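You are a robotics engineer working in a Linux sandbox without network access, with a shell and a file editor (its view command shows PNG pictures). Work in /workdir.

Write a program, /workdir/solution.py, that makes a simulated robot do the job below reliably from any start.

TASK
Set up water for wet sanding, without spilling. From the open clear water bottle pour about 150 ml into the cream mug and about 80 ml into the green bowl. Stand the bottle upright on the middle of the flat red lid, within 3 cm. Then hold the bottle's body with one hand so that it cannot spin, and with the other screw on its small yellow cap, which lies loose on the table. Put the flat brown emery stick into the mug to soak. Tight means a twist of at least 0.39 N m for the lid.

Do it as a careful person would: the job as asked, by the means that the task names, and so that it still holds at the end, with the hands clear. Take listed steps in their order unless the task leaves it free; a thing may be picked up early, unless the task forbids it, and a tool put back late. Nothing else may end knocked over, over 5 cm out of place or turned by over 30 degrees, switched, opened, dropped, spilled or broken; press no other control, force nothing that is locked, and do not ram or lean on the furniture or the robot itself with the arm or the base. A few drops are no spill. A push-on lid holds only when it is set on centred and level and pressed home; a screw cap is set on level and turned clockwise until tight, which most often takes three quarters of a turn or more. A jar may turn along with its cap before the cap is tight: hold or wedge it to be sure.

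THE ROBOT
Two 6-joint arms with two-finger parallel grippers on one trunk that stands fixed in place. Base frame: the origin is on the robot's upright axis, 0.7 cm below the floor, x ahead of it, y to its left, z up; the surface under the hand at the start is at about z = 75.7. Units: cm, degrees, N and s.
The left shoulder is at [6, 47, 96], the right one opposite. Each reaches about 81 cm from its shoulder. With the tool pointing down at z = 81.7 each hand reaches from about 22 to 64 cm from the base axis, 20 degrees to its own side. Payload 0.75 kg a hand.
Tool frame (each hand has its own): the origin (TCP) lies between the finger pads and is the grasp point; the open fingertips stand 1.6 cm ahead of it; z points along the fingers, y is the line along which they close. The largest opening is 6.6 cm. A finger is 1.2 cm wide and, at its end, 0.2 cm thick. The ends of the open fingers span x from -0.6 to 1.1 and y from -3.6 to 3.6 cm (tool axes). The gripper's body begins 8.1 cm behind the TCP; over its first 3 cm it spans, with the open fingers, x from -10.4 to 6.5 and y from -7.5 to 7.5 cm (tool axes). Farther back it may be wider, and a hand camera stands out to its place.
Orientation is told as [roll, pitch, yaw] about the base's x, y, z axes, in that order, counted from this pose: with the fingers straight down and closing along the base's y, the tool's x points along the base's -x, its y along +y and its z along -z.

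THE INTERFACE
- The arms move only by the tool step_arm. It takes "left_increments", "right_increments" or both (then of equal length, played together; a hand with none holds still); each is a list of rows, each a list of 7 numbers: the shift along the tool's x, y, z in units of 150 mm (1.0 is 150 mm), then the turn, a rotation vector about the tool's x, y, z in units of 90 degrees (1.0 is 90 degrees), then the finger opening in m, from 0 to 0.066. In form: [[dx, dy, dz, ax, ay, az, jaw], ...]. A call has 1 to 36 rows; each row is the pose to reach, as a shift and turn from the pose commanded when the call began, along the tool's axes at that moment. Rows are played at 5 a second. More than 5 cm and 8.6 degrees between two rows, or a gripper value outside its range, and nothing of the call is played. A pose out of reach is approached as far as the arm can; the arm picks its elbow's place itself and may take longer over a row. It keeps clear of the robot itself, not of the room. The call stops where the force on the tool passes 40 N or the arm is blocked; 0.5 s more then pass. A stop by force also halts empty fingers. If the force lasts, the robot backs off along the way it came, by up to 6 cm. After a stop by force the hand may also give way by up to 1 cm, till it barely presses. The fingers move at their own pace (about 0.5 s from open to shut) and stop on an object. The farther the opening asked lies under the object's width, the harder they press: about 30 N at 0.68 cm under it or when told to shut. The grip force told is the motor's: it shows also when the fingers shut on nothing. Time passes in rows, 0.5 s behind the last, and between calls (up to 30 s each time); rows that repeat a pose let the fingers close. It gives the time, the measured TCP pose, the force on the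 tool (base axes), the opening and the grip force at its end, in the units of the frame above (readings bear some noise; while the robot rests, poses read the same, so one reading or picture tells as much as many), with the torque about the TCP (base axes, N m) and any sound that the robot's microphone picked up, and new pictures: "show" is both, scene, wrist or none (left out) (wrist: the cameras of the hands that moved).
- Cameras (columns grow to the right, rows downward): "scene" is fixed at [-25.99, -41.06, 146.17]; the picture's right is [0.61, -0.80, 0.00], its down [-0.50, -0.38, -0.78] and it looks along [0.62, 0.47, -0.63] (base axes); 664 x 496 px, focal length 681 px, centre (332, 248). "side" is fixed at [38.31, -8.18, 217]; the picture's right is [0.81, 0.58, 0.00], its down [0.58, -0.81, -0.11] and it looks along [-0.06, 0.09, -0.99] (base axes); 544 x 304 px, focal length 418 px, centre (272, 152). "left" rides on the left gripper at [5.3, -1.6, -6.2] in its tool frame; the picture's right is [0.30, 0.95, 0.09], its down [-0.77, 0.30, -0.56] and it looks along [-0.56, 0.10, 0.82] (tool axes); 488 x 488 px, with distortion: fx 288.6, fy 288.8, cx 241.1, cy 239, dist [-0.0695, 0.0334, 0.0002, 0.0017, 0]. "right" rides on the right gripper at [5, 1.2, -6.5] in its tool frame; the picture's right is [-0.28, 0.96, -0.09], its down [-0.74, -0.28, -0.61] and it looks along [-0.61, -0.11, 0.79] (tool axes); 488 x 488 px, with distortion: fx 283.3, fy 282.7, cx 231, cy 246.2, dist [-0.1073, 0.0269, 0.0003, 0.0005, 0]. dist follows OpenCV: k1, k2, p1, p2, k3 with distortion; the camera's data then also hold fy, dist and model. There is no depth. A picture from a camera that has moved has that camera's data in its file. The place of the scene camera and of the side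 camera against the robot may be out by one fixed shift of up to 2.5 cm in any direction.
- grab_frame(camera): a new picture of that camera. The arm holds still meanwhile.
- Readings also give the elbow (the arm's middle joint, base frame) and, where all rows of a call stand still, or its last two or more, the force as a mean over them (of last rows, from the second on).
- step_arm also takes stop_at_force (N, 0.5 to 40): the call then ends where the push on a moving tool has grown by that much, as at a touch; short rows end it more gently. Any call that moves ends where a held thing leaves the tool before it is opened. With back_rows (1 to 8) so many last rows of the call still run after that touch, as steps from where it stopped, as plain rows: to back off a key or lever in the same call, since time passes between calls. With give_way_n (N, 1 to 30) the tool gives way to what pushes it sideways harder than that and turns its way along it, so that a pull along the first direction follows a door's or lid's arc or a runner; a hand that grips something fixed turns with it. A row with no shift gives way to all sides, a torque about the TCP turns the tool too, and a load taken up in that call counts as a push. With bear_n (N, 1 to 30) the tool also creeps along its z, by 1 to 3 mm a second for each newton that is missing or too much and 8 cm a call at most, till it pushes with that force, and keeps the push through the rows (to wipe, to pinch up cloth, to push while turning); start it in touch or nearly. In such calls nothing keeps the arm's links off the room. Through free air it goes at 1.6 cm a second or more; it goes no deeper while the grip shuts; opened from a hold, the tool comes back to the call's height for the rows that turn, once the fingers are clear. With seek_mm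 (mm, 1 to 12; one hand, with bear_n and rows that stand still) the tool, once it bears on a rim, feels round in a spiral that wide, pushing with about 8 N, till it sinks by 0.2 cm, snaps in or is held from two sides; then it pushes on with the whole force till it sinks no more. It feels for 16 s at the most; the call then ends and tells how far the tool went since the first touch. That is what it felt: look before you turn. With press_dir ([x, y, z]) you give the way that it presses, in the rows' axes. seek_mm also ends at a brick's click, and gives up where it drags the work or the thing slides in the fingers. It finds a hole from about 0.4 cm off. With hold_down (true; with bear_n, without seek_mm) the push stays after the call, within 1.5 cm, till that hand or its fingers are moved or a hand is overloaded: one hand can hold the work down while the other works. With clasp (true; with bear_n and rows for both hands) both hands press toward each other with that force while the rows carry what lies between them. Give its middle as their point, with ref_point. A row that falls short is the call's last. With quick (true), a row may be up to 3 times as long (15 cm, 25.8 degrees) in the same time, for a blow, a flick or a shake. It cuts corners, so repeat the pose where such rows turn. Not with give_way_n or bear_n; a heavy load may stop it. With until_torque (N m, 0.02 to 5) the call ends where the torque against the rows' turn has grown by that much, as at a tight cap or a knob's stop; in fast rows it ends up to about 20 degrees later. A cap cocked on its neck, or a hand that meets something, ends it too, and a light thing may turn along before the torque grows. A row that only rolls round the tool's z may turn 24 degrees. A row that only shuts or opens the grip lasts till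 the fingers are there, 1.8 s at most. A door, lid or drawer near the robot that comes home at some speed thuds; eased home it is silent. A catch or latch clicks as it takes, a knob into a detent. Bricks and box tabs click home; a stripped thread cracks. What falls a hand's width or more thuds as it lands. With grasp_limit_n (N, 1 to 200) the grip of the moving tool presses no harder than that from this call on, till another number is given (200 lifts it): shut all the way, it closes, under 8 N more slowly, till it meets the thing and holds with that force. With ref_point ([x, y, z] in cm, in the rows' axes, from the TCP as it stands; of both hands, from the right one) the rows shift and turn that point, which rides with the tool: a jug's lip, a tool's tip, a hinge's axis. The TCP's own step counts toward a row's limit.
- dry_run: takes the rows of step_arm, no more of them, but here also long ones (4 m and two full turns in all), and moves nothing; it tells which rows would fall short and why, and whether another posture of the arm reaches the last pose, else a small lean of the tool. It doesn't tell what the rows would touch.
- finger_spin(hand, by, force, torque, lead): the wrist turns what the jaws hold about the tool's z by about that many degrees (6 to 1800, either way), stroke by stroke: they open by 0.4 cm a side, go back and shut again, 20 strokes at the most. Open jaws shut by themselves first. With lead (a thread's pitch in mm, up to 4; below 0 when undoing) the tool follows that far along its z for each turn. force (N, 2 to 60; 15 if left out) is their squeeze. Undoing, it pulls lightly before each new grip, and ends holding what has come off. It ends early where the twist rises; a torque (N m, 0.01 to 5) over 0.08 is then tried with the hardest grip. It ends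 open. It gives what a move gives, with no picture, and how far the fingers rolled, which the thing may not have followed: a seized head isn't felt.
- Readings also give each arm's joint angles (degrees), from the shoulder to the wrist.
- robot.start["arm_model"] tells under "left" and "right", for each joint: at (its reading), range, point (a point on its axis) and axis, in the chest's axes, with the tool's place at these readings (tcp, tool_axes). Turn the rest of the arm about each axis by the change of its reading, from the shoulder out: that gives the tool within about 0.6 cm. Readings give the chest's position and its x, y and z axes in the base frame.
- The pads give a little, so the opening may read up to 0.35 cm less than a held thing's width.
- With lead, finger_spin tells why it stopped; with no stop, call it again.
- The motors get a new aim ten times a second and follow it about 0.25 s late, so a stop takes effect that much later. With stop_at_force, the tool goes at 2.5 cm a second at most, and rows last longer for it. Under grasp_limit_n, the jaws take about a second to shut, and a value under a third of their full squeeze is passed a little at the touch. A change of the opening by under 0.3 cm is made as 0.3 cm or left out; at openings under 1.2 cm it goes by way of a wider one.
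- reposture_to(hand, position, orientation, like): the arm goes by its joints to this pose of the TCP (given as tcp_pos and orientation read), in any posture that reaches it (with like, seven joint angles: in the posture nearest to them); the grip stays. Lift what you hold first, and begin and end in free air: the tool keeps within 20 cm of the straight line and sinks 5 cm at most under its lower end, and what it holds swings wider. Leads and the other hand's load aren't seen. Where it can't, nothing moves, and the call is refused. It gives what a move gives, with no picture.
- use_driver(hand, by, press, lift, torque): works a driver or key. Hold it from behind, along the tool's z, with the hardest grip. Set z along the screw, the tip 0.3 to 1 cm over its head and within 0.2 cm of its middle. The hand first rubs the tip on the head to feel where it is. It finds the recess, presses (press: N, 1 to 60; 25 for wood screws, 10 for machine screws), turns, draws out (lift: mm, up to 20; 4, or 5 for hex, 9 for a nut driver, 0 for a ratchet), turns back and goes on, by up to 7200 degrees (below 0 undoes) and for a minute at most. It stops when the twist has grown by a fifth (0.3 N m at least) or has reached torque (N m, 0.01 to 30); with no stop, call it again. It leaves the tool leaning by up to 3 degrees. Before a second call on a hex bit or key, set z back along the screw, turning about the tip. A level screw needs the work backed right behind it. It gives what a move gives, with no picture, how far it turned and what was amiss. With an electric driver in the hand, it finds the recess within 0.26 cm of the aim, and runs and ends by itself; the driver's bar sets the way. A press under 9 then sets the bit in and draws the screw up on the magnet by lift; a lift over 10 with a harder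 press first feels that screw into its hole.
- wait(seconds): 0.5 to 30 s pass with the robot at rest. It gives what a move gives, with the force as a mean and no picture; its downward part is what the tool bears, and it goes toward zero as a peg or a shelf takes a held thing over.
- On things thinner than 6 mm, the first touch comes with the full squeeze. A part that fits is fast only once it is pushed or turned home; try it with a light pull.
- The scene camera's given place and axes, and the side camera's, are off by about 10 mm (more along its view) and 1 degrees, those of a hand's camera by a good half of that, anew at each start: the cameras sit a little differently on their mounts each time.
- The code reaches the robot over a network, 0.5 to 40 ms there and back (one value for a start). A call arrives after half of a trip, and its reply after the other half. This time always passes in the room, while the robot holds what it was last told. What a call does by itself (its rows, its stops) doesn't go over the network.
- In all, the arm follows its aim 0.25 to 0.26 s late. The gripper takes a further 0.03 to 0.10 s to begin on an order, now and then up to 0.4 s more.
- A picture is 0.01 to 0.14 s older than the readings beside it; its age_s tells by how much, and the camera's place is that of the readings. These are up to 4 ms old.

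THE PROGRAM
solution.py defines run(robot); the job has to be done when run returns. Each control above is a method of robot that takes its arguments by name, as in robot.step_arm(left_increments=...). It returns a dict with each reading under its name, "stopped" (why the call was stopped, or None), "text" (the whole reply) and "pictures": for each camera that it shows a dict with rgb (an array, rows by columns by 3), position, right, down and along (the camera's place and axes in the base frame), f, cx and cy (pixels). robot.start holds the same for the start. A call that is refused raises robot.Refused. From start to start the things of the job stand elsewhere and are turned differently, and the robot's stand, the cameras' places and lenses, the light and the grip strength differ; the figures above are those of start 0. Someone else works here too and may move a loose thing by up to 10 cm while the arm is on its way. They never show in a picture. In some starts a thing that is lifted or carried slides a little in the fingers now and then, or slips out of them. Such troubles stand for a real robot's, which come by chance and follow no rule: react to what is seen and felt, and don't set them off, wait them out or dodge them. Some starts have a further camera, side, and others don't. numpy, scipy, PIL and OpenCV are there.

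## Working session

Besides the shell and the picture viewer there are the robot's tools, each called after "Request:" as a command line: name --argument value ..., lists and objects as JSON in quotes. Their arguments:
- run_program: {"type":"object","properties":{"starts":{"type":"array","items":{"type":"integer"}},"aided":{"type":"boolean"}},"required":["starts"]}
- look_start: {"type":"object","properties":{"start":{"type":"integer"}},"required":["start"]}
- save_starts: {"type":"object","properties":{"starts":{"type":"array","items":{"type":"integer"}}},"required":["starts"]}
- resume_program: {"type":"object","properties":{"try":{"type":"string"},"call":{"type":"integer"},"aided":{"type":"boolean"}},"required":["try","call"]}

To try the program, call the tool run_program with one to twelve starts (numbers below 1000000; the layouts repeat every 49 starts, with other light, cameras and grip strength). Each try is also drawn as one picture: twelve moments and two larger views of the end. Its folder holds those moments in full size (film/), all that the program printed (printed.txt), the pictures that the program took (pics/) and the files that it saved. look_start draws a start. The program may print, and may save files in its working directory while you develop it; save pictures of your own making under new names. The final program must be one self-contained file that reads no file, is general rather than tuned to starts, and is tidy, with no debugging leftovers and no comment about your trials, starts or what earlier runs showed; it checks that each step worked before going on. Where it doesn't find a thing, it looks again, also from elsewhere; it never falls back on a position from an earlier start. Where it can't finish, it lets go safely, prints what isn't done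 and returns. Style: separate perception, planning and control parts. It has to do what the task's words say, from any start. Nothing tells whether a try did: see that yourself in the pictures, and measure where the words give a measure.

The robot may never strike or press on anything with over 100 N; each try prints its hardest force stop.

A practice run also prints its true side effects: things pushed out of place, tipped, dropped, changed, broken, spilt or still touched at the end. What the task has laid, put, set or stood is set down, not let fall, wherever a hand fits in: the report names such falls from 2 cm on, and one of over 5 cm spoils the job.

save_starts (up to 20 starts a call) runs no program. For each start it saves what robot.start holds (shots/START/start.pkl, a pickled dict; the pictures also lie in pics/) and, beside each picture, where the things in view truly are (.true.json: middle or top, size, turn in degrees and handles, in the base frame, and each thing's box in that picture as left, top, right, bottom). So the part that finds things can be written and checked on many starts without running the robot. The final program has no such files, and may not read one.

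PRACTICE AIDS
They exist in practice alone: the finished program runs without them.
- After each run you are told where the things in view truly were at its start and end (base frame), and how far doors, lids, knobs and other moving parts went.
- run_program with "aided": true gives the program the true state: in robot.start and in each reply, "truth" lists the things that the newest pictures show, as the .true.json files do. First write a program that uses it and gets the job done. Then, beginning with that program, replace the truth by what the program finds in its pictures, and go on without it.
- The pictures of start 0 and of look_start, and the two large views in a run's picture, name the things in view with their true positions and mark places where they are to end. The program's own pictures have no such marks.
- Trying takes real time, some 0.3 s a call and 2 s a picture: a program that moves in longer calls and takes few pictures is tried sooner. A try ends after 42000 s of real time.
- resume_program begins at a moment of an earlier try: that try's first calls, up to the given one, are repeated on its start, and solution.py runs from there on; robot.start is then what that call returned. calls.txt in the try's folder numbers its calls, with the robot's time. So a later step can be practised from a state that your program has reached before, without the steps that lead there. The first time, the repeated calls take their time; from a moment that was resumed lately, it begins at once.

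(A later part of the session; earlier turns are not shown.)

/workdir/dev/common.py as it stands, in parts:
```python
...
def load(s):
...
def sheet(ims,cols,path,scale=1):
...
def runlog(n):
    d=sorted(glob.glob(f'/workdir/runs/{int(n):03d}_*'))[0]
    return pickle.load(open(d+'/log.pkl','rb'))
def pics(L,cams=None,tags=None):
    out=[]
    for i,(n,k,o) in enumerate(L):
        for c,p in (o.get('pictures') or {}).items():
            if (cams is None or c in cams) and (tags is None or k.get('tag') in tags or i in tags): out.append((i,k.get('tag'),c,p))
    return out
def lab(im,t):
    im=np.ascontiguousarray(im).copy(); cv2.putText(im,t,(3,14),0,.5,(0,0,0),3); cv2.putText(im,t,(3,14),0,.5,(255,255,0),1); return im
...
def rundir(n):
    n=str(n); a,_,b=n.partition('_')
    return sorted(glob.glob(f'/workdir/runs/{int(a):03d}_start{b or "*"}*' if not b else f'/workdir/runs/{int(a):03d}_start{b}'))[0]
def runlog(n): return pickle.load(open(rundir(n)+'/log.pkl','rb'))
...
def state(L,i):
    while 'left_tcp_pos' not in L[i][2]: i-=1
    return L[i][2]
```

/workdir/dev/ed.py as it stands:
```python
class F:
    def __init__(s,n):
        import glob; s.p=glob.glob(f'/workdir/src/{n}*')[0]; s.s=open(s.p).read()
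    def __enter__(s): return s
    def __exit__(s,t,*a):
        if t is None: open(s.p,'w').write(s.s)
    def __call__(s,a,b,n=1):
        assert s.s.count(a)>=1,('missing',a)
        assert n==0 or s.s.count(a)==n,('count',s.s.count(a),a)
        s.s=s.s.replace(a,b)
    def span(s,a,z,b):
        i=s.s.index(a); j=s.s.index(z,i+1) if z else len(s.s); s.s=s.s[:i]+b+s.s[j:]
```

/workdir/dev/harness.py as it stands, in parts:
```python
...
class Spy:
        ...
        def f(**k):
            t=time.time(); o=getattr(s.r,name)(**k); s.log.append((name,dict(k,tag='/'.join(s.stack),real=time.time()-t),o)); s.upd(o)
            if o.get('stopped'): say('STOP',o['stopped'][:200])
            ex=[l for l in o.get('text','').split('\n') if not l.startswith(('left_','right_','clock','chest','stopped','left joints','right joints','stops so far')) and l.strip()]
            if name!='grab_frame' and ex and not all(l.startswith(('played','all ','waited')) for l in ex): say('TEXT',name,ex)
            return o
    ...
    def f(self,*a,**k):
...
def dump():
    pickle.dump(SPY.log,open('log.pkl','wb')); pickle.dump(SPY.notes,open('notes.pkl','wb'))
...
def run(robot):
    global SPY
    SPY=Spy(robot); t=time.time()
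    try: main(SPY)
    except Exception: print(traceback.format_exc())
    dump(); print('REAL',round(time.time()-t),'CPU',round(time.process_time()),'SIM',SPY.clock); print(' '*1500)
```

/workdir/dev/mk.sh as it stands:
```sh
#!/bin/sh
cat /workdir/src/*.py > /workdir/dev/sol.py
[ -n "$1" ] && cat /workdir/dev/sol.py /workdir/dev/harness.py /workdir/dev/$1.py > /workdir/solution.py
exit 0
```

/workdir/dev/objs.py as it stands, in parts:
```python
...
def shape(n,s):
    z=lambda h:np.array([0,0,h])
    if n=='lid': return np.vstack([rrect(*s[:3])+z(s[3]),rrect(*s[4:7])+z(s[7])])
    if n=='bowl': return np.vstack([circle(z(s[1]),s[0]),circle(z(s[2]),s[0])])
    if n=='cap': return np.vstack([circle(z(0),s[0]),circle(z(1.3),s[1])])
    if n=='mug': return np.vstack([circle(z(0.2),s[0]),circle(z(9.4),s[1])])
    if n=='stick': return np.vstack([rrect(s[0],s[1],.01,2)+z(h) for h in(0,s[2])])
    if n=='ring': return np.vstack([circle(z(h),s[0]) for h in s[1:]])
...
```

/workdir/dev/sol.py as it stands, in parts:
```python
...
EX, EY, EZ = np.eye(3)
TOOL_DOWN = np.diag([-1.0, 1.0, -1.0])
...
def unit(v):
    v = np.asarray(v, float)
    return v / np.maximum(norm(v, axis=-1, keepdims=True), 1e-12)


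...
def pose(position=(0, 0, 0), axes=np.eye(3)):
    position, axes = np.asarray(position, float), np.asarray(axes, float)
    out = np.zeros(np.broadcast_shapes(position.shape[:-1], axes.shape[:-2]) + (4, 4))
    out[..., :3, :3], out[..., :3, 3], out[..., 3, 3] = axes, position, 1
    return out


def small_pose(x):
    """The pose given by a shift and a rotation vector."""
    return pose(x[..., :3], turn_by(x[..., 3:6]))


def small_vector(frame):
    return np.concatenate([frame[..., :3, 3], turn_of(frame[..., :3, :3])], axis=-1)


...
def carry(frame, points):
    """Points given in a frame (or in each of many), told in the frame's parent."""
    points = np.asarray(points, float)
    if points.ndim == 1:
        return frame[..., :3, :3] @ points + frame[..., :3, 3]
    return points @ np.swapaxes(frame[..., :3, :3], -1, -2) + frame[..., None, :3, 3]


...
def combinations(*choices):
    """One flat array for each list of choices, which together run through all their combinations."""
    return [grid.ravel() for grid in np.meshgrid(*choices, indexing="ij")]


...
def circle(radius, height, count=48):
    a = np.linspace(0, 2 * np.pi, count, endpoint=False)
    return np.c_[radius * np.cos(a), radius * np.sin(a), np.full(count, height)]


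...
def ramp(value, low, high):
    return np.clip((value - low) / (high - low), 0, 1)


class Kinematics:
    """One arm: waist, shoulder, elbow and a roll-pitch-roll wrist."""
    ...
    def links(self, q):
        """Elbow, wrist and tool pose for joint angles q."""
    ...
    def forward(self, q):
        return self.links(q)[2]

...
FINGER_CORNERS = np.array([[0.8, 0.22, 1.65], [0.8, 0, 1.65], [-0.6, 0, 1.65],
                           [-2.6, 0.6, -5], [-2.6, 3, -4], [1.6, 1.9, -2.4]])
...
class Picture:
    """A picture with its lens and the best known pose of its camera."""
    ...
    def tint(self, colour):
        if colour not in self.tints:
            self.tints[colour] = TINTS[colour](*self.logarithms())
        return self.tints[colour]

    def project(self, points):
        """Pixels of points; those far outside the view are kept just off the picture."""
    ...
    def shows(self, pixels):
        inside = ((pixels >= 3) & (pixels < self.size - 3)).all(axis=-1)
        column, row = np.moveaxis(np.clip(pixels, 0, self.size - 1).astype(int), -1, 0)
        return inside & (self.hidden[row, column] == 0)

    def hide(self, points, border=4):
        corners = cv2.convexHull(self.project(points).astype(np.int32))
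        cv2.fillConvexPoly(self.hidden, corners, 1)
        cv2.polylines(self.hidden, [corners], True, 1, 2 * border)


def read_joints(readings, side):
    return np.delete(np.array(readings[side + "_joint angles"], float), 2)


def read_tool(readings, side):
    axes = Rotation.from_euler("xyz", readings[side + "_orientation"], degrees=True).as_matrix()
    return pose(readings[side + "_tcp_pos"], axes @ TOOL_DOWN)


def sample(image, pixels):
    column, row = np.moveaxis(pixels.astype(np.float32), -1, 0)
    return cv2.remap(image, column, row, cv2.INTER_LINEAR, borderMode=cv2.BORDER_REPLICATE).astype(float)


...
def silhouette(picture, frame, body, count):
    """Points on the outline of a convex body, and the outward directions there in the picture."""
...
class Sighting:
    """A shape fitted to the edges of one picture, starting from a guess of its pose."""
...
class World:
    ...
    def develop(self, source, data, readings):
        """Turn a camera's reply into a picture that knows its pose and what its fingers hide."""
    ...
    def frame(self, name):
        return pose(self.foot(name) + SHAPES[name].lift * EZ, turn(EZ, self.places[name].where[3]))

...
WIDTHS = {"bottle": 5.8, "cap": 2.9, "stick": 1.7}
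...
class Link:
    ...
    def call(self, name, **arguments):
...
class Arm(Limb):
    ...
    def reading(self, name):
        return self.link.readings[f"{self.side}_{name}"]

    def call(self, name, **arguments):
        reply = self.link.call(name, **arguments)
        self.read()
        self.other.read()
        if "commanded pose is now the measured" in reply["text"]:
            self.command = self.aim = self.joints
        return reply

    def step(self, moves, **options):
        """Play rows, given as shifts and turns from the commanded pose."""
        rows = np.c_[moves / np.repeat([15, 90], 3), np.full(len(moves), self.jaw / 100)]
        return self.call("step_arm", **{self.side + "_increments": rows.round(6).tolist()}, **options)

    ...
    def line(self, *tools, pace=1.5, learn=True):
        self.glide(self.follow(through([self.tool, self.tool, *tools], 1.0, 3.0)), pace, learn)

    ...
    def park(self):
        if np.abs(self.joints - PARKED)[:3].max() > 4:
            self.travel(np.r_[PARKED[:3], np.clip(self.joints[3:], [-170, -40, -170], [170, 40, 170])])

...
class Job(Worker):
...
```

View /workdir/tmp/a.png

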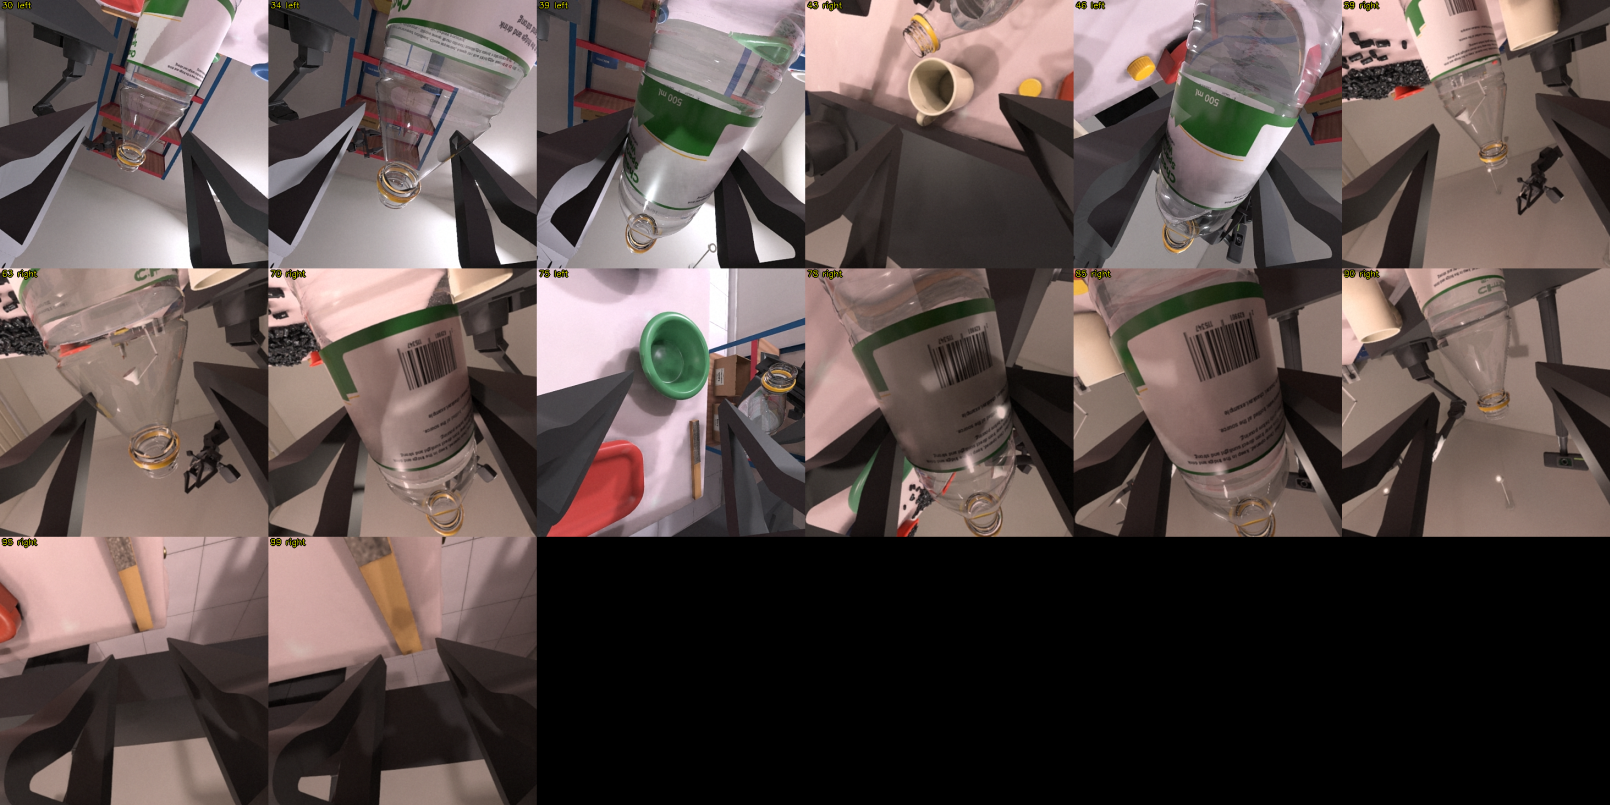

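```bash
cd /workdir/dev && cat > f2.py <<'E'
def main(robot):
    j=Job(robot); W=j.world; D=[]
    for c,d in robot.start['pictures'].items(): W.develop(c,d,robot.start)
    for a in j.arms.values():
        a.other.park(); a.park()
        def raw(q,n,tag):
            P=np.linspace(a.command,q,n+1)[1:]; P=np.vstack([P,P[-1:]])
            a.step(small_vector(inv(a.kinematics.forward(a.command))@a.kinematics.forward(P))); a.command=q.copy()
            D.append((a.side,tag,q.copy(),a.joints.copy(),a.reading('wrist_force'),a.reading('torque'),read_tool(j.link.readings,a.side)))
        for q in ([45,-15,110,10,80,20],[50,20,65,-10,95,-40],[60,32,65,70,-40,50],[45,0,120,-60,-60,-100],[55,40,55,100,45,100]):
            q=np.array(q,float); F=a.kinematics.forward(q)
            a.call('reposture_to',hand=a.side,position=F[:3,3].tolist(),orientation=Rotation.from_matrix(F[:3,:3]@TOOL_DOWN).as_euler('xyz',degrees=True).tolist(),like=np.insert(q,2,0).tolist()); a.command=q
            raw(q-3,3,'start'); raw(q+2,6,'plus'); raw(q+2,4,'rest')
            for k in range(1,10): raw(q+2-.4*k,1,'m')
            raw(q-5,5,'minus'); raw(q-5,4,'rest')
    pickle.dump(D,open('D.pkl','wb'))
E
./mk.sh f2
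```

```text
(no output)
```

Request:
run_program --starts '[0,1,7,10]' --aided true

```text
start 0: the program ran to its end; ended at 181 s after 139 calls; force stops 0; side effects: none; picture: runs/013_start0/film.png
truly, at the start (base frame, cm): water bottle middle [39.0, -1.1, 86.4], turned -104.0 degrees; mug middle [36.8, 25.7, 80.5], turned 101.0 degrees; bowl middle [43.7, -20.9, 78.0], turned 14.0 degrees; lid middle [25.9, -11.2, 77.6], turned 84.0 degrees; emery stick middle [28.9, -26.6, 76.2], turned -163.0 degrees; lid middle [28.0, 0.2, 76.4], turned 97.0 degrees; springless cord lock middle [51.7, 16.2, 76.3], turned 58.0 degrees; cord lock button middle [52.3, 17.1, 76.3], slid to -0.0 (shut 0.0, open 0.4); cord lock button middle [53.1, 12.4, 76.3], slid to -0.0 (shut 0.0, open 0.4); blocked cord lock middle [53.8, 11.5, 76.3], turned -144.0 degrees; cord lock button middle [54.2, 9.5, 76.3], slid to -0.0 (shut 0.0, open 0.4); cord lock middle [53.2, 2.7, 76.3], turned 34.0 degrees; blocked cord lock middle [54.1, 6.0, 76.3], turned 143.0 degrees; cord lock button middle [54.8, 6.9, 76.3], slid to -0.0 (shut 0.0, open 0.4); cord lock middle [55.1, 8.8, 76.3], turned -129.0 degrees; cord lock button middle [56.8, 4.9, 76.3], slid to -0.0 (shut 0.0, open 0.4)
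truly, at the end (base frame, cm): water bottle middle [39.0, -1.1, 86.4], turned -104.0 degrees; mug middle [36.8, 25.7, 80.5], turned 101.0 degrees; bowl middle [43.7, -20.9, 78.0], turned 14.0 degrees; lid middle [25.9, -11.2, 77.6], turned 84.0 degrees; emery stick middle [28.9, -26.6, 76.2], turned -163.0 degrees; lid middle [28.0, 0.2, 76.4], turned 97.0 degrees
truly, parts that move: cord lock button slides from 0 (shut) to 4 (open) mm: -0 at the start, -0 to -0 on the way, -0 at the end
 _answer
Refused: it found no way there; nothing moved

During handling of the above exception, another exception occurred:

Traceback (most recent call last):
  File "solution.py", line 1462, in run
    try: main(SPY)
         ~~~~^^^^^
  File "solution.py", line 1476, in main
    a.call('reposture_to',hand=a.side,position=F[:3,3].tolist(),orientation=Rotation.from_matrix(F[:3,:3]@TOOL_DOWN).as_euler('xyz',degrees=True).tolist(),like=np.insert(q,2,0).tolist()); a.command=q
    ~~~~~~^^^^^^^^^^^^^^^^^^^^^^^^^^^^^^^^^^^^^^^^^^^^^^^^^^^^^^^^^^^^^^^^^^^^^^^^^^^^^^^^^^^^^^^^^^^^^^^^^^^^^^^^^^^^^^^^^^^^^^^^^^^^^^^^^^^^^^^^^^^^^^^^^^^^^^^^^^^^^^^^^^^^^^^^^^^^^^^^
  File "solution.py", line 1119, in call
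    reply = self.link.call(name, **arguments)
  File "solution.py", line 1092, in call
    raise Failed(f"the robot refused {name}: {refusal}")
<run_path>.Failed: the robot refused reposture_to: it found no way there; nothing moved

REAL 133 CPU 1 SIM 181.2

start 1: the program ran to its end; ended at 199 s after 153 calls; force stops 0; side effects: none; picture: runs/013_start1/film.png
truly, at the start (base frame, cm): water bottle middle [40.0, 5.5, 84.9], turned -105.0 degrees; mug middle [23.7, 19.5, 79.0], turned 159.0 degrees; bowl middle [45.5, -18.0, 76.5], turned 23.0 degrees; lid middle [27.9, -5.9, 76.1], turned 97.0 degrees; emery stick middle [27.9, -26.4, 74.7], turned 9.0 degrees; lid middle [27.6, 6.4, 74.9], turned 84.0 degrees; cord lock button middle [51.0, 11.7, 74.8], slid to -0.0 (shut 0.0, open 0.4); cord lock middle [51.9, 12.5, 74.8], turned 43.0 degrees; springless cord lock middle [48.3, 25.5, 74.8], turned 67.0 degrees; cord lock button middle [50.3, 22.1, 74.8], slid to -0.0 (shut 0.0, open 0.4); blocked cord lock middle [52.3, 15.9, 74.8], turned 152.0 degrees; blocked cord lock middle [51.1, 21.3, 74.8], turned -135.0 degrees; cord lock button middle [51.8, 19.4, 74.8], slid to -0.0 (shut 0.0, open 0.4); cord lock button middle [52.8, 16.9, 74.8], slid to -0.0 (shut 0.0, open 0.4)
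truly, at the end (base frame, cm): water bottle middle [40.0, 5.5, 84.9], turned -105.0 degrees; mug middle [23.7, 19.5, 79.0], turned 159.0 degrees; bowl middle [45.5, -18.0, 76.5], turned 23.0 degrees; lid middle [27.9, -5.9, 76.1], turned 97.0 degrees; emery stick middle [27.9, -26.4, 74.7], turned 9.0 degrees
truly, parts that move: cord lock button slides from 0 (shut) to 4 (open) mm: -0 at the start, -0 to -0 on the way, -0 at the end
[1 t=4] r travel([ 10.  -35.  115.   -0.1  40.   60. ]) -> None dq=[ 0.  -0.9  0.1  0.   0.1  0.3] q=[ 10. -36. 115.  -0.  40.  60.] sag=[ 0.   0.2 -0.3  0.  -0.1 -0.2] F=[9.2, 3.0, 9.0] jaw=6.59 0.1 
[2 t=7] l travel([ 10.  -35.  115.    0.   40.   59.5]) -> None dq=[-0.6 -1.   0.2  1.4  0.3 -1.2] q=[  9. -36. 115.   1.  40.  58.] sag=[ 0.6  0.3 -0.4 -0.8 -0.2  0.7] F=[9.0, -2.5, 10.0] jaw=6.59 0.1 
[78 t=105] l travel([ 10.  -35.  115.   94.6  40.   95.4]) -> None dq=[ 1.1  0.5  0.  -0.9 -0.5  0.5] q=[ 11. -34. 115.  94.  40.  96.] sag=[-0.5 -0.2 -0.4 -0.3  0.1  0.4] F=[10.2, 0.1, 7.7] jaw=6.59 0.0 
REAL 147 CPU 1 SIM 198.9

start 7: the program ran to its end; ended at 84 s after 63 calls; force stops 0; side effects: none; picture: runs/013_start7/film.png
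truly, at the start (base frame, cm): water bottle middle [40.7, 9.5, 85.8], turned 50.0 degrees; mug middle [40.1, 22.4, 79.9], turned 138.0 degrees; bowl middle [45.8, -8.3, 77.4], turned 100.0 degrees; lid middle [28.4, -1.8, 77.0], turned 95.0 degrees; emery stick middle [31.8, -19.2, 75.6], turned 134.0 degrees; lid middle [29.1, 9.7, 75.8], turned 142.0 degrees; cord lock button middle [51.6, 16.5, 75.7], slid to -0.0 (shut 0.0, open 0.4); cord lock middle [52.4, 17.3, 75.7], turned 46.0 degrees; blocked cord lock middle [52.6, 20.8, 75.7], turned 155.0 degrees; springless cord lock middle [48.3, 30.2, 75.7], turned 70.0 degrees; cord lock button middle [52.0, 24.2, 75.7], slid to -0.0 (shut 0.0, open 0.4); blocked cord lock middle [51.2, 26.1, 75.7], turned -133.0 degrees; cord lock middle [53.0, 23.7, 75.7], turned -118.0 degrees; cord lock button middle [55.5, 20.2, 75.7], slid to -0.0 (shut 0.0, open 0.4); cord lock middle [56.6, 20.4, 75.7], turned -83.0 degrees; cord lock button middle [54.4, 28.1, 75.7], slid to -0.0 (shut 0.0, open 0.4)
truly, at the end (base frame, cm): water bottle middle [40.7, 9.5, 85.8], turned 50.0 degrees; mug middle [40.1, 22.4, 79.9], turned 138.0 degrees; bowl middle [45.8, -8.3, 77.4], turned 100.0 degrees; lid middle [28.4, -1.8, 77.0], turned 95.0 degrees; emery stick middle [31.8, -19.2, 75.6], turned 134.0 degrees; lid middle [29.1, 9.7, 75.8], turned 142.0 degrees
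truly, parts that move: cord lock button slides from 0 (shut) to 4 (open) mm: -0 at the start, -0 to -0 on the way, -0 at the end
in _answer
Refused: it found no way there; nothing moved

During handling of the above exception, another exception occurred:

Traceback (most recent call last):
  File "solution.py", line 1462, in run
    try: main(SPY)
         ~~~~^^^^^
  File "solution.py", line 1476, in main
    a.call('reposture_to',hand=a.side,position=F[:3,3].tolist(),orientation=Rotation.from_matrix(F[:3,:3]@TOOL_DOWN).as_euler('xyz',degrees=True).tolist(),like=np.insert(q,2,0).tolist()); a.command=q
    ~~~~~~^^^^^^^^^^^^^^^^^^^^^^^^^^^^^^^^^^^^^^^^^^^^^^^^^^^^^^^^^^^^^^^^^^^^^^^^^^^^^^^^^^^^^^^^^^^^^^^^^^^^^^^^^^^^^^^^^^^^^^^^^^^^^^^^^^^^^^^^^^^^^^^^^^^^^^^^^^^^^^^^^^^^^^^^^^^^^^^^
  File "solution.py", line 1119, in call
    reply = self.link.call(name, **arguments)
  File "solution.py", line 1092, in call
    raise Failed(f"the robot refused {name}: {refusal}")
<run_path>.Failed: the robot refused reposture_to: it found no way there; nothing moved

REAL 62 CPU 1 SIM 83.7

start 10: the program ran to its end; ended at 82 s after 63 calls; force stops 0; side effects: none; picture: runs/013_start10/film.png
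truly, at the start (base frame, cm): water bottle middle [54.2, 37.5, 86.6], turned -57.0 degrees; mug middle [52.3, 49.2, 80.7], turned -139.0 degrees; bowl middle [63.8, 11.3, 78.2], turned 103.0 degrees; lid middle [44.2, 20.9, 77.8], turned 90.0 degrees; emery stick middle [43.6, 2.5, 76.5], turned 83.0 degrees; lid middle [44.4, 33.1, 76.6], turned 79.0 degrees
truly, at the end (base frame, cm): water bottle middle [54.2, 37.5, 86.6], turned -57.0 degrees; mug middle [52.3, 49.2, 80.7], turned -139.0 degrees; bowl middle [63.8, 11.3, 78.2], turned 103.0 degrees; lid middle [44.2, 20.9, 77.8], turned 90.0 degrees; emery stick middle [43.6, 2.5, 76.5], turned 83.0 degrees
in _answer
Refused: it found no way there; nothing moved

During handling of the above exception, another exception occurred:

Traceback (most recent call last):
  File "solution.py", line 1462, in run
    try: main(SPY)
         ~~~~^^^^^
  File "solution.py", line 1476, in main
    a.call('reposture_to',hand=a.side,position=F[:3,3].tolist(),orientation=Rotation.from_matrix(F[:3,:3]@TOOL_DOWN).as_euler('xyz',degrees=True).tolist(),like=np.insert(q,2,0).tolist()); a.command=q
    ~~~~~~^^^^^^^^^^^^^^^^^^^^^^^^^^^^^^^^^^^^^^^^^^^^^^^^^^^^^^^^^^^^^^^^^^^^^^^^^^^^^^^^^^^^^^^^^^^^^^^^^^^^^^^^^^^^^^^^^^^^^^^^^^^^^^^^^^^^^^^^^^^^^^^^^^^^^^^^^^^^^^^^^^^^^^^^^^^^^^^^
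  File "solution.py", line 1119, in call
    reply = self.link.call(name, **arguments)
  File "solution.py", line 1092, in call
    raise Failed(f"the robot refused {name}: {refusal}")
<run_path>.Failed: the robot refused reposture_to: it found no way there; nothing moved

REAL 55 CPU 1 SIM 82.0
```

```bash
cd /workdir/dev && sed -i "s/print(' '\*1500)/print(' '*1500+'.')/" harness.py && python3 - <<'E'
from common import runlog
from sol import *
np.set_printoptions(suppress=True,precision=2,linewidth=200)
import pickle
out=[]
for s in (0,1,7,10):
    L=runlog(f'13_{s}')
    for i,(n,k,o) in enumerate(L):
        if n=='reposture_to':
            h=k['hand']; K=Kinematics(h,L[0][2]); q=np.delete(k['like'],2); C=np.array([-3,2,2]+[2-.4*k for k in range(1,10)]+[-5,-5])
            Q=np.array([read_joints(L[i+1+m][2],h) for m in range(14)])-q
            up=C[1]-Q[1]; dn=C[12]-Q[12]
            e,w,T=K.links(q); out.append((s,h,q,Q,C))
            print(s,h[0],q[1:3],'fric',(up-dn)/2,'sag',(up+dn)/2,'creep',(Q[2]-Q[1]-Q[13]+Q[12])[:3]/2)
            if s==7 and q[0] in(50,60): print(Q[2:12].T-Q[2][:,None])
E
```

```text
0 l [-15. 110.] fric [ 0.05  0.9   0.35  0.3   0.3  -0.05] sag [ 0.15 -0.8  -0.25 -0.2  -0.2   0.25] creep [0. 0. 0.]
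0 l [20. 65.] fric [ 0.05  1.05  0.45  0.3   0.05 -0.05] sag [ 0.05 -1.35 -0.25 -0.2  -0.25  0.15] creep [0. 0. 0.]
0 l [32. 65.] fric [ 0.15  1.15  0.45  0.4   0.25 -0.2 ] sag [ 0.05 -1.55 -0.65  0.2  -0.15 -0.6 ] creep [0. 0. 0.]
0 l [  0. 120.] fric [0.2  0.9  0.55 0.1  0.2  0.15] sag [-0.1  -0.8  -0.45  0.2  -0.4  -0.05] creep [0.  0.  0.1]
0 l [40. 55.] fric [0.15 1.65 0.   0.   0.2  0.35] sag [-0.05 -1.75 -0.3   0.4   0.1   0.05] creep [0.   0.   0.05]
0 r [-15. 110.] fric [0.15 1.1  0.15 0.15 0.45 0.  ] sag [ 0.05 -0.7  -0.25  0.15 -0.25  0.1 ] creep [0. 0. 0.]
0 r [20. 65.] fric [ 0.1   1.3  -0.05  0.35  0.4  -0.15] sag [ 0.   -1.2  -0.35 -0.05  0.   -0.05] creep [0.   0.   0.05]
0 r [32. 65.] fric [0.15 1.3  0.4  0.05 0.2  0.3 ] sag [-0.05 -1.5  -0.6  -0.25  0.1  -0.1 ] creep [0.   0.   0.05]
0 r [  0. 120.] fric [0.1  0.85 0.5  0.   0.05 0.3 ] sag [ 0.   -0.85 -0.5   0.3  -0.15  0.1 ] creep [0. 0. 0.]
1 l [-15. 110.] fric [ 0.1   0.6   0.55  0.2   0.4  -0.05] sag [ 0.   -0.7  -0.35 -0.    0.    0.05] creep [0. 0. 0.]
1 l [20. 65.] fric [0.15 1.25 0.   0.05 0.45 0.05] sag [-0.05 -1.25 -0.3  -0.05 -0.25  0.35] creep [0. 0. 0.]
1 l [32. 65.] fric [0.1  1.   0.65 0.   0.45 0.25] sag [-0.1  -1.9   0.35 -0.9  -0.15  0.75] creep [0.05 0.   0.  ]
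1 l [  0. 120.] fric [0.4  0.85 0.55 0.4  0.3  0.1 ] sag [ 0.1  -0.75 -0.55  0.4  -0.3  -0.1 ] creep [0.05 0.   0.  ]
1 l [40. 55.] fric [ 0.15  1.4  -0.05 -0.05  0.25  0.35] sag [-0.05 -1.7  -0.45  0.35  0.15 -0.05] creep [0. 0. 0.]
1 r [-15. 110.] fric [0.1  0.6  0.6  0.3  0.15 0.1 ] sag [ 0.   -0.6  -0.3   0.2  -0.25 -0.1 ] creep [0. 0. 0.]
1 r [20. 65.] fric [0.05 0.9  0.5  0.35 0.2  0.05] sag [ 0.05 -1.4   0.   -0.15 -0.2   0.25] creep [0. 0. 0.]
1 r [32. 65.] fric [0.15 1.05 0.5  0.3  0.3  0.  ] sag [ 0.15 -1.45 -0.6   0.   -0.3  -0.4 ] creep [0.05 0.   0.1 ]
1 r [  0. 120.] fric [ 0.05  0.7   0.45 -0.15  0.25  0.4 ] sag [-0.15 -0.9  -0.35  0.05 -0.35  0.2 ] creep [0. 0. 0.]
1 r [40. 55.] fric [0.15 1.2  0.55 0.25 0.3  0.2 ] sag [-0.05 -1.6  -0.45  0.25  0.1   0.  ] creep [0. 0. 0.]
7 l [-15. 110.] fric [0.25 0.8  0.4  0.1  0.35 0.3 ] sag [ 0.15 -0.8  -0.3  -0.1  -0.25  0.2 ] creep [0.1  0.05 0.  ]
7 l [20. 65.] fric [0.1  1.   0.65 0.05 0.   0.2 ] sag [ 0.   -1.2  -0.55 -0.05  0.1   0.  ] creep [0. 0. 0.]
[[ 0.   0.  -0.5 -0.9 -1.4 -1.8 -2.2 -2.7 -2.9 -3.4]
 [ 0.   0.   0.   0.   0.   0.  -0.2 -0.6 -1.  -1.4]
 [ 0.   0.   0.  -0.4 -1.2 -1.2 -1.4 -1.7 -2.  -2.6]
 [ 0.  -0.1 -0.6 -1.2 -1.5 -1.8 -2.3 -2.5 -3.2 -3.3]
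 [ 0.   0.  -0.5 -0.9 -1.1 -1.7 -2.1 -2.7 -3.  -3.4]
 [ 0.  -0.1 -0.5 -0.8 -1.3 -1.6 -2.  -2.4 -2.6 -3.5]]
7 l [32. 65.] fric [ 0.05  1.25  0.3   0.35  0.1  -0.15] sag [ 0.05 -1.45 -0.5  -0.05  0.   -0.15] creep [0. 0. 0.]
[[ 0.  -0.1 -0.6 -1.  -1.4 -1.8 -2.3 -2.7 -3.1 -3.5]
 [ 0.   0.   0.   0.   0.   0.   0.   0.  -0.6 -1.1]
 [ 0.   0.  -0.3 -1.  -1.3 -1.6 -1.9 -2.2 -2.4 -2.8]
 [ 0.   0.2  0.  -0.4 -0.4 -1.4 -1.9 -1.9 -2.5 -2.9]
 [ 0.  -0.1 -0.3 -0.8 -1.1 -1.6 -1.8 -2.3 -2.7 -3.2]
 [ 0.  -0.8 -1.2 -1.3 -2.7 -2.2 -2.5 -3.  -3.2 -3.4]]
7 l [  0. 120.] fric [ 0.05  0.85  0.45 -0.15  0.2   0.35] sag [-0.15 -0.95 -0.55 -0.05 -0.1   0.35] creep [0.   0.05 0.  ]
10 l [-15. 110.] fric [0.05 0.95 0.05 0.25 0.5  0.25] sag [ 0.05 -0.65 -0.35  0.05 -0.1   0.05] creep [0.   0.   0.05]
10 l [20. 65.] fric [0.1  1.2  0.05 0.25 0.6  0.1 ] sag [ 0.   -1.5   0.05 -0.05 -0.3   0.1 ] creep [0.   0.   0.05]
10 l [32. 65.] fric [ 0.15  1.35  0.1   0.4   0.3  -0.15] sag [ 0.05 -1.55 -0.3  -0.6  -0.2   0.35] creep [0.   0.05 0.1 ]
10 l [  0. 120.] fric [0.2  0.9  0.6  0.4  0.15 0.  ] sag [-0.1  -0.9  -0.3   0.3  -0.15  0.1 ] creep [0.05 0.05 0.  ]
```

```bash
cd /workdir/dev && python3 - <<'E'
from ed import F
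with F('20') as f:
    f('''    "black":''','''    "print": lambda r, g, b: ramp(g - np.minimum(r, b), 0.05, 0.3),
    "black":''')
    f('''SHAPES = {
''','''class HeldBottle:
    """The neck ring and the label's two green borders, as the hand that holds the bottle sees them."""

    colour, long, lift, spread = "print", False, 10.0, np.array([1.5, 0.3, 1.5, 2, 8, 0.01])
    borders = np.vstack([circle(LABEL_RADIUS, height - 10.0, 90) for height in LABEL_BORDERS])

    def outline(self, picture, frame):
        toward = unit(carry(inv(frame), picture.frame[:3, 3]) - self.borders)
        points = self.borders[(unit(self.borders * [1, 1, 0]) * toward).sum(axis=1) > 0.15]
        ahead = points + np.cross(EZ, points) * 1e-3
        here, there = picture.project(carry(frame, np.stack([points, ahead])))
        ring = SHAPES["bottle"]
        rim = silhouette(picture, frame, ring.points + (ring.lift - self.lift) * EZ, 24)
        return map(np.vstack, zip((points, unit(there - here)[:, ::-1] * [-1, 1]), rim))


SHAPES = {
''')
with F('05') as f:
    f('21.3, 1.1, 2.5\n','21.3, 1.1, 2.3\nLABEL_RADIUS, LABEL_BORDERS = 3.0, (6.5, 12.1)\n')
E
./mk.sh; cat p3.py | head -20
cat > h1.py <<'E'
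import sys,warnings,pickle; warnings.simplefilter('ignore')
from common import runlog,rundir,pics,state,sheet,lab,truth
import sol
from sol import *
np.set_printoptions(suppress=True,precision=2,linewidth=200)
def overlay(s,t=''):
    im=s.picture.rgb.copy(); P,N=s.shape.outline(s.picture,s.frame); px=s.picture.project(carry(s.frame,P))
    for p,n in zip(px,N): cv2.line(im,tuple((p*16).astype(int)),tuple(((p+n*4)*16).astype(int)),(255,0,255),1,cv2.LINE_AA,4)
    return lab(im,f'{t} {s.fit:.2f} {s.cover:.2f}')
def held_pics(runs,name):
    for r in runs:
        L=runlog(r); N=pickle.load(open(rundir(r)+'/notes.pkl','rb'))
        for i,t,c,d in pics(L,['left','right']):
            st=state(L,i)
            if abs(st[c+'_opening']-WIDTHS[name])<.6 and st[c+'_finger_force']>5:
                ns=[n for k,n in sorted(N,key=lambda n:abs(n[0]-i)) if n['grips'][c][0]==name]
                if not ns: continue
                n=ns[0]; p=Picture(c,d,st,n['cloths'][c]); p.frame=n['mounts'][c]
                for sg in (1,-1): p.hide((FINGER_CORNERS + EY * p.jaw / 2) * [1, sg, 1])
                yield f'{r} {i}',p,n['grips'][c][1]
def fit(p,g,S):
    return max((Sighting(p,S,inv(g)@pose(EZ*(S.lift+d)),24) for d in np.arange(-3.6,2,.9)),key=lambda s:s.cover)
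if __name__=='__main__':
    D=list(held_pics(['12_1','12_7','12_10'],'bottle')); S=HeldBottle()
    F=[fit(p,g,S) for t,p,g in D]
    for (t,p,g),s in zip(D,F): print(t,round(s.fit,2),round(s.cover,2),small_vector(pose(-EZ*10)@g@s.frame))
    sheet([overlay(s,t[0]) for s,t in zip(F,D)],4,'../tmp/a.png',.75)
    R=[]
    for r in (2.9,3.0,3.1,3.2):
      for a in (6.3,6.45,6.6):
        for b in (11.9,12.05,12.2):
            S.borders=np.vstack([circle(r,h-10,90) for h in (a,b)]); G=[Sighting(s.picture,S,s.frame,12) for s in F]
            R.append((np.mean([s.fit for s in G]),r,a,b,*np.median([small_vector(pose(-EZ*10)@d[2]@s.frame) for s,d in zip(G,D)],0)))
    print(np.array(sorted(R)[::-1][:8]))
E
python3 h1.py
```

```text
import sys
from common import load,mugc,sheet,lab,pickle,runlog,pics,state
from sol import *
def overlay(g,size=230):
    p=g.picture; pts,nr,px,steps,drops=g.edges(2); o,st=peaks(steps,drops); f=px+o[:,None]*nr
    s2,ch=slopes(p.rgb,f,nr,2,.6); f2=f+peaks(s2,norm(ch,axis=2))[0][:,None]*nr
    c=(px.min(0)+px.max(0))/2; w=np.ptp(px,axis=0).max()*1.15+8; k=size/w
    M=np.array([[k,0,size/2-c[0]*k],[0,k,size/2-c[1]*k]]); im=cv2.warpAffine(p.rgb,M,(size,size),flags=cv2.INTER_CUBIC)
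    T=lambda u:np.round(((u-c)*k+size/2)*16).astype(np.int32)
    cv2.polylines(im,[T(px)],True,(0,255,255),1,cv2.LINE_AA,4)
    for q in T(f2): cv2.circle(im,tuple(q),20,(0,0,255),-1,cv2.LINE_AA,4)
    return lab(im,f'{g.fit:.2f} {g.cover:.2f} {w:.0f}')
if __name__=='__main__':
  ims=[]
  for n in('mug','cap','bottle','lid','bowl'):
    row=[]
    for r in('7_0','7_4','7_7'):
        L=runlog(r)
        for i,t,c,d in pics(L,['left','right'])[1::5]:
            p=Picture(c,d,state(L,i)); S=search(p,n,75.2)
12_1 39 0.37 0.37 [ 0.38  0.09 -0.32  0.75 -0.44  0.  ]
12_1 46 0.41 0.41 [ 0.3  -0.   -0.46  0.17 -0.41 -0.  ]
12_1 70 0.66 0.66 [ 0.29 -0.16 -0.43  0.22  0.66 -0.  ]
12_1 78 0.64 0.64 [ 0.13 -0.13 -0.55 -0.14 -0.16 -0.  ]
12_1 85 0.4 0.39 [-0.01 -0.12 -1.02  0.47  1.26 -0.  ]
12_7 42 0.59 0.56 [ 0.59  0.19 -0.54  0.64 -0.63 -0.  ]
12_7 51 0.52 0.5 [ 0.59  0.19 -0.53  0.47 -0.83  0.  ]
12_7 54 0.39 0.35 [-0.04  0.05 -0.99  0.26  1.24 -0.  ]
12_10 38 0.5 0.23 [-0.12  0.   -3.37  0.78  0.27 -0.  ]
12_10 41 0.47 0.21 [-0.51 -0.02 -3.57  0.09  1.01  0.  ]
12_10 44 0.47 0.21 [-0.47 -0.02 -3.55  0.11  0.84 -0.  ]
12_10 54 0.4 0.24 [-0.36 -0.24  1.74  0.39  1.21 -0.  ]
12_10 64 0.46 0.41 [ 0.11 -0.15  0.04  0.26  1.9   0.  ]
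[[ 0.54  3.1   6.45 11.9   0.19 -0.06 -0.44  0.36  0.17 -0.  ]
 [ 0.53  3.2   6.45 11.9   0.26 -0.07 -0.46  0.24  0.27 -0.  ]
 [ 0.53  3.2   6.6  11.9   0.18 -0.07 -0.56  0.27  0.38 -0.  ]
 [ 0.53  3.2   6.6  12.05  0.25 -0.01 -0.6   0.19 -0.18 -0.  ]
 [ 0.53  3.1   6.45 12.05  0.24 -0.01 -0.47  0.35 -0.41 -0.  ]
 [ 0.53  3.1   6.6  12.05  0.2  -0.01 -0.61  0.32  0.39 -0.  ]
 [ 0.53  3.1   6.6  11.9   0.15 -0.03 -0.56  0.37  0.72 -0.  ]
 [ 0.52  3.    6.6  11.9  -0.03 -0.05 -0.53  0.37  0.99  0.  ]]
```

View /workdir/tmp/a.png

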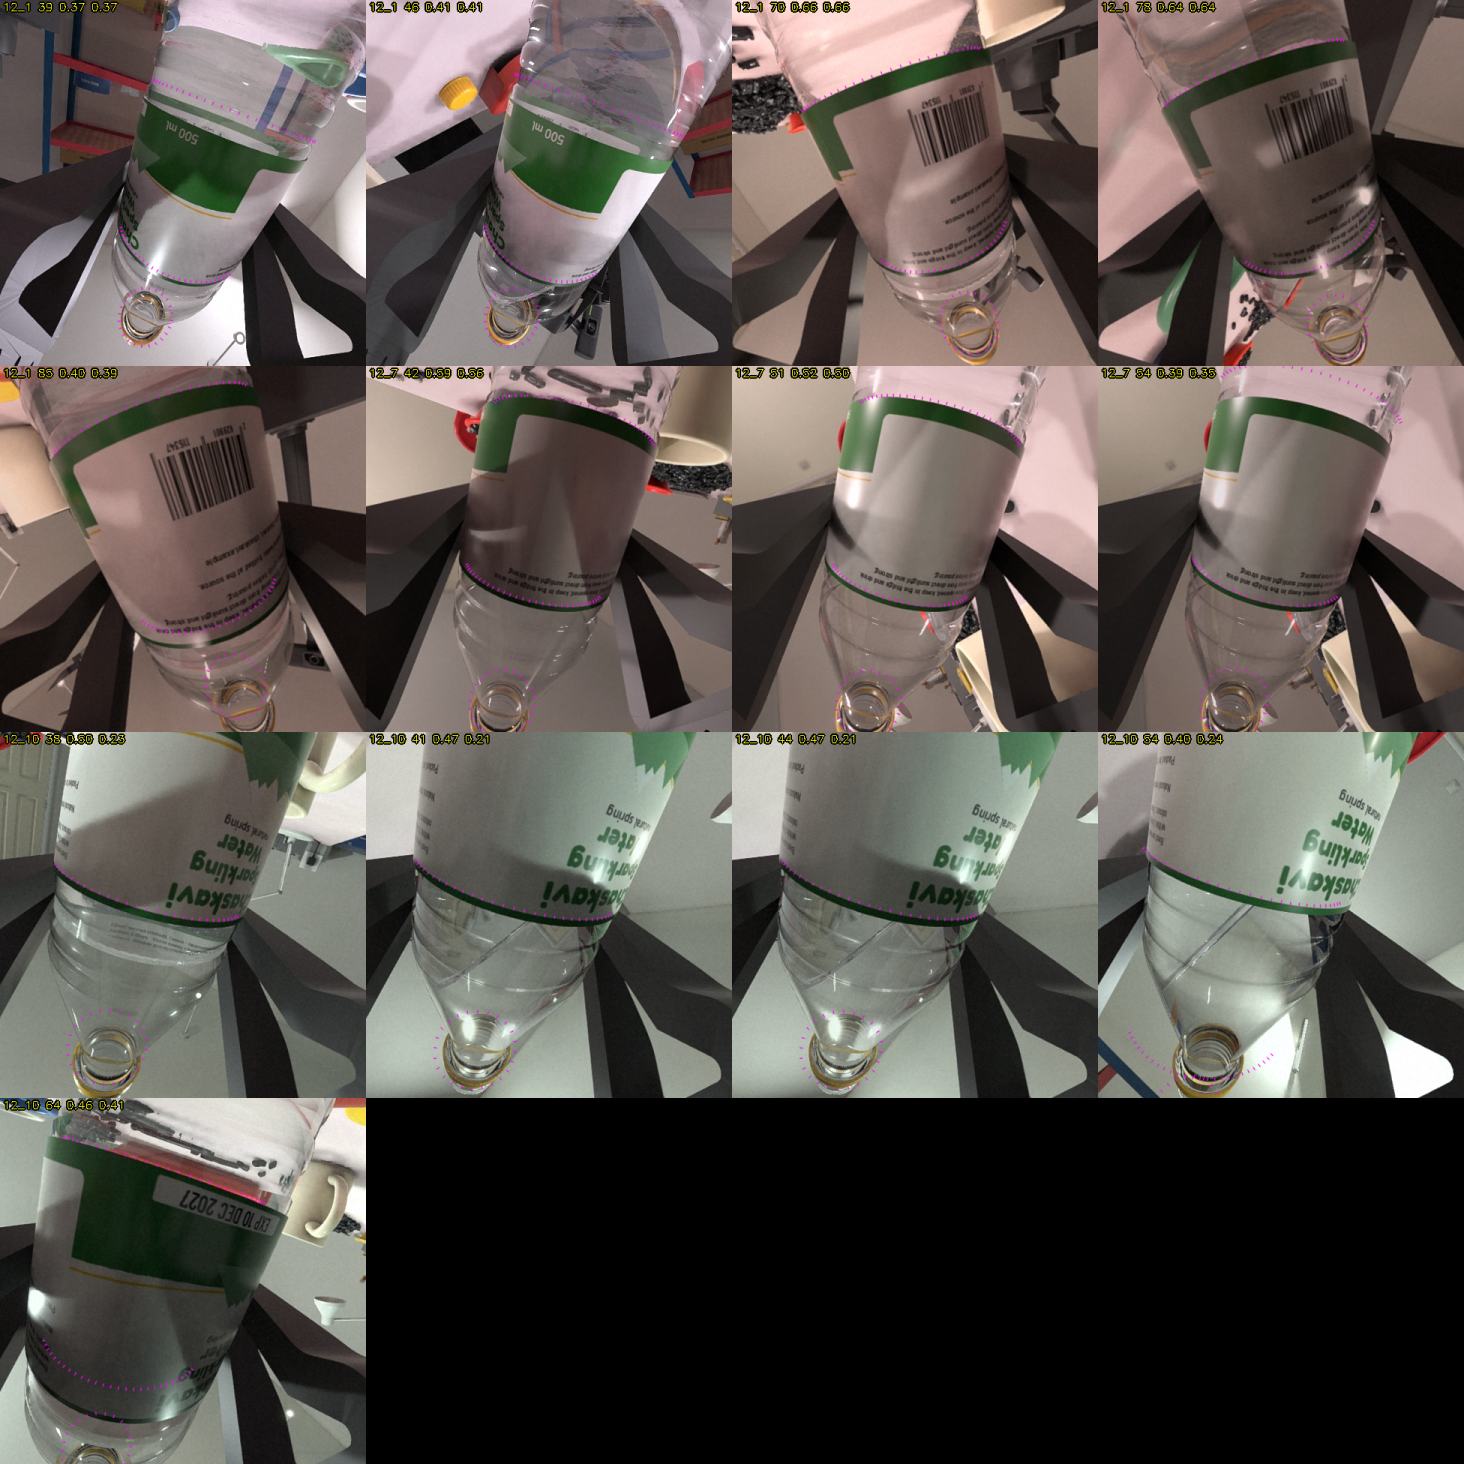

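```bash
cd /workdir/dev && cat > h2.py <<'E'
from h1 import *
from scipy.optimize import minimize
def arc(radius,height,half,count):
    a=np.radians(np.linspace(-half,half,count)); return np.c_[-radius*np.cos(a),radius*np.sin(a),np.full(count,height)]
def marks(r,lo,hi,rr=1.6,zr=19.85):
    return np.stack([np.vstack([arc(r,lo+.1,55,14),arc(r,hi+.1,55,22),arc(rr,zr,95,14)]),np.vstack([arc(r,lo-.1,55,14),arc(r,hi-.12,55,22),arc(rr+.35,zr,95,14)])])
def votes(p,frames,M):
    px=p.project(carry(frames,M.reshape(-1,3))); v=sample(p.tint('print'),px).reshape(-1,2,M.shape[1]); ok=p.shows(px).reshape(v.shape).all(1)
    return ((v[:,0]-v[:,1])*ok).mean(1)
def fitg(p,g,M,x=None):
    base=inv(g)@pose(EZ*g[2,3]); fr=lambda x:base@small_pose(x)@pose(-EZ*g[2,3])
    if x is None:
        X=np.array(combinations(np.arange(-1.5,1.6,.3),[0],np.arange(-4,2,.12),[0],np.arange(-12,13,1.5),[0])).T; x=X[votes(p,fr(X),M).argmax()]
    X=np.array(combinations(*[[-1,0,1]]*5,[0])).T*[.2,.1,.1,1,1,0]
    for k in (1,1,.6,.6,.3,.3,.3,.15,.15):
        v=votes(p,fr(x+X*k),M); x=x+X[v.argmax()]*k
    return x,v.max(),fr(x)
D=list(held_pics(['12_1','12_7','12_10'],'bottle'))
M=marks(3.05,6.3,11.7); X=[fitg(p,g,M)[0] for t,p,g in D]
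R=[]
for r in (2.9,3.05,3.2):
  for lo in (6.0,6.2,6.4,6.6):
    for d in (5.2,5.35,5.5,5.65,5.8):
        G=[fitg(p,g,marks(r,lo,lo+d),x+[r-3.05,0,11.7-lo-d,0,0,0]) for (t,p,g),x in zip(D,X)]
        R.append((np.mean([g[1] for g in G]),r,lo,lo+d,*np.median([g[0] for g in G[:8]],0)))
R=np.array(sorted(R)[::-1]); print(R[:10].round(3)); M=marks(*R[0,1:4]); ims=[]
for t,p,g in D:
    x,v,f=fitg(p,g,M); print(t,round(v,2),x); im=p.rgb.copy()
    for q in p.project(carry(f,M[0])): cv2.circle(im,tuple((q*16).astype(int)),24,(255,0,255),-1,cv2.LINE_AA,4)
    ims.append(lab(im,t))
sheet(ims[::2]+[(D[3][1].tint('print')*255).astype(np.uint8)],4,'../tmp/a.png',.75)
E
python3 h2.py
```

```text
[[ 0.6   3.05  6.   11.35  0.4   0.11  0.07  0.35 -0.15  0.  ]
 [ 0.6   2.9   6.2  11.7   0.35  0.14 -0.19  0.95  0.12  0.  ]
 [ 0.59  2.9   6.   11.5   0.34  0.15  0.03  0.55 -0.85  0.  ]
 [ 0.59  3.05  6.   11.5   0.54  0.19  0.02  0.82 -0.23  0.  ]
 [ 0.59  2.9   6.2  11.55  0.21  0.09 -0.15  0.9   0.2   0.  ]
 [ 0.59  3.05  6.2  11.55  0.39  0.1  -0.13  0.62 -0.3   0.  ]
 [ 0.59  2.9   6.4  11.75  0.22  0.1  -0.31  0.93 -1.55  0.  ]
 [ 0.59  2.9   6.   11.35  0.21  0.09  0.06  0.62  0.23  0.  ]
 [ 0.58  2.9   6.4  11.9   0.37  0.15 -0.39  1.2  -0.6   0.  ]
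 [ 0.58  2.9   6.6  11.95  0.25  0.12 -0.51  0.97 -0.95  0.  ]]
12_1 39 0.64 [0.7  0.16 0.77 0.7  0.6  0.  ]
12_1 46 0.76 [0.7  0.17 0.76 0.15 0.75 0.  ]
12_1 70 0.69 [ 0.18 -0.13  0.11 -0.15  0.4   0.  ]
12_1 78 0.6 [ 0.   -0.1   0.02  1.05 -2.8   0.  ]
12_1 85 0.61 [-0.39 -0.06 -0.31 -0.6  -1.65  0.  ]
12_7 42 0.64 [0.46 0.16 0.05 0.6  0.5  0.  ]
12_7 51 0.58 [ 0.43  0.15  0.08  0.15 -1.    0.  ]
12_7 54 0.58 [ 0.37  0.12  0.04 -0.2  -0.85  0.  ]
12_10 38 0.49 [ 1.6   0.09 -1.61  0.25 -7.4   0.  ]
12_10 41 0.54 [ 1.81  0.17 -1.67  0.15 -6.05  0.  ]
12_10 44 0.54 [ 1.6   0.16 -1.73  0.   -4.85  0.  ]
12_10 54 0.48 [  1.99   0.01  -1.77  -1.   -11.25   0.  ]
12_10 64 0.36 [-0.84 -0.04  0.52  0.45  3.3   0.  ]
```

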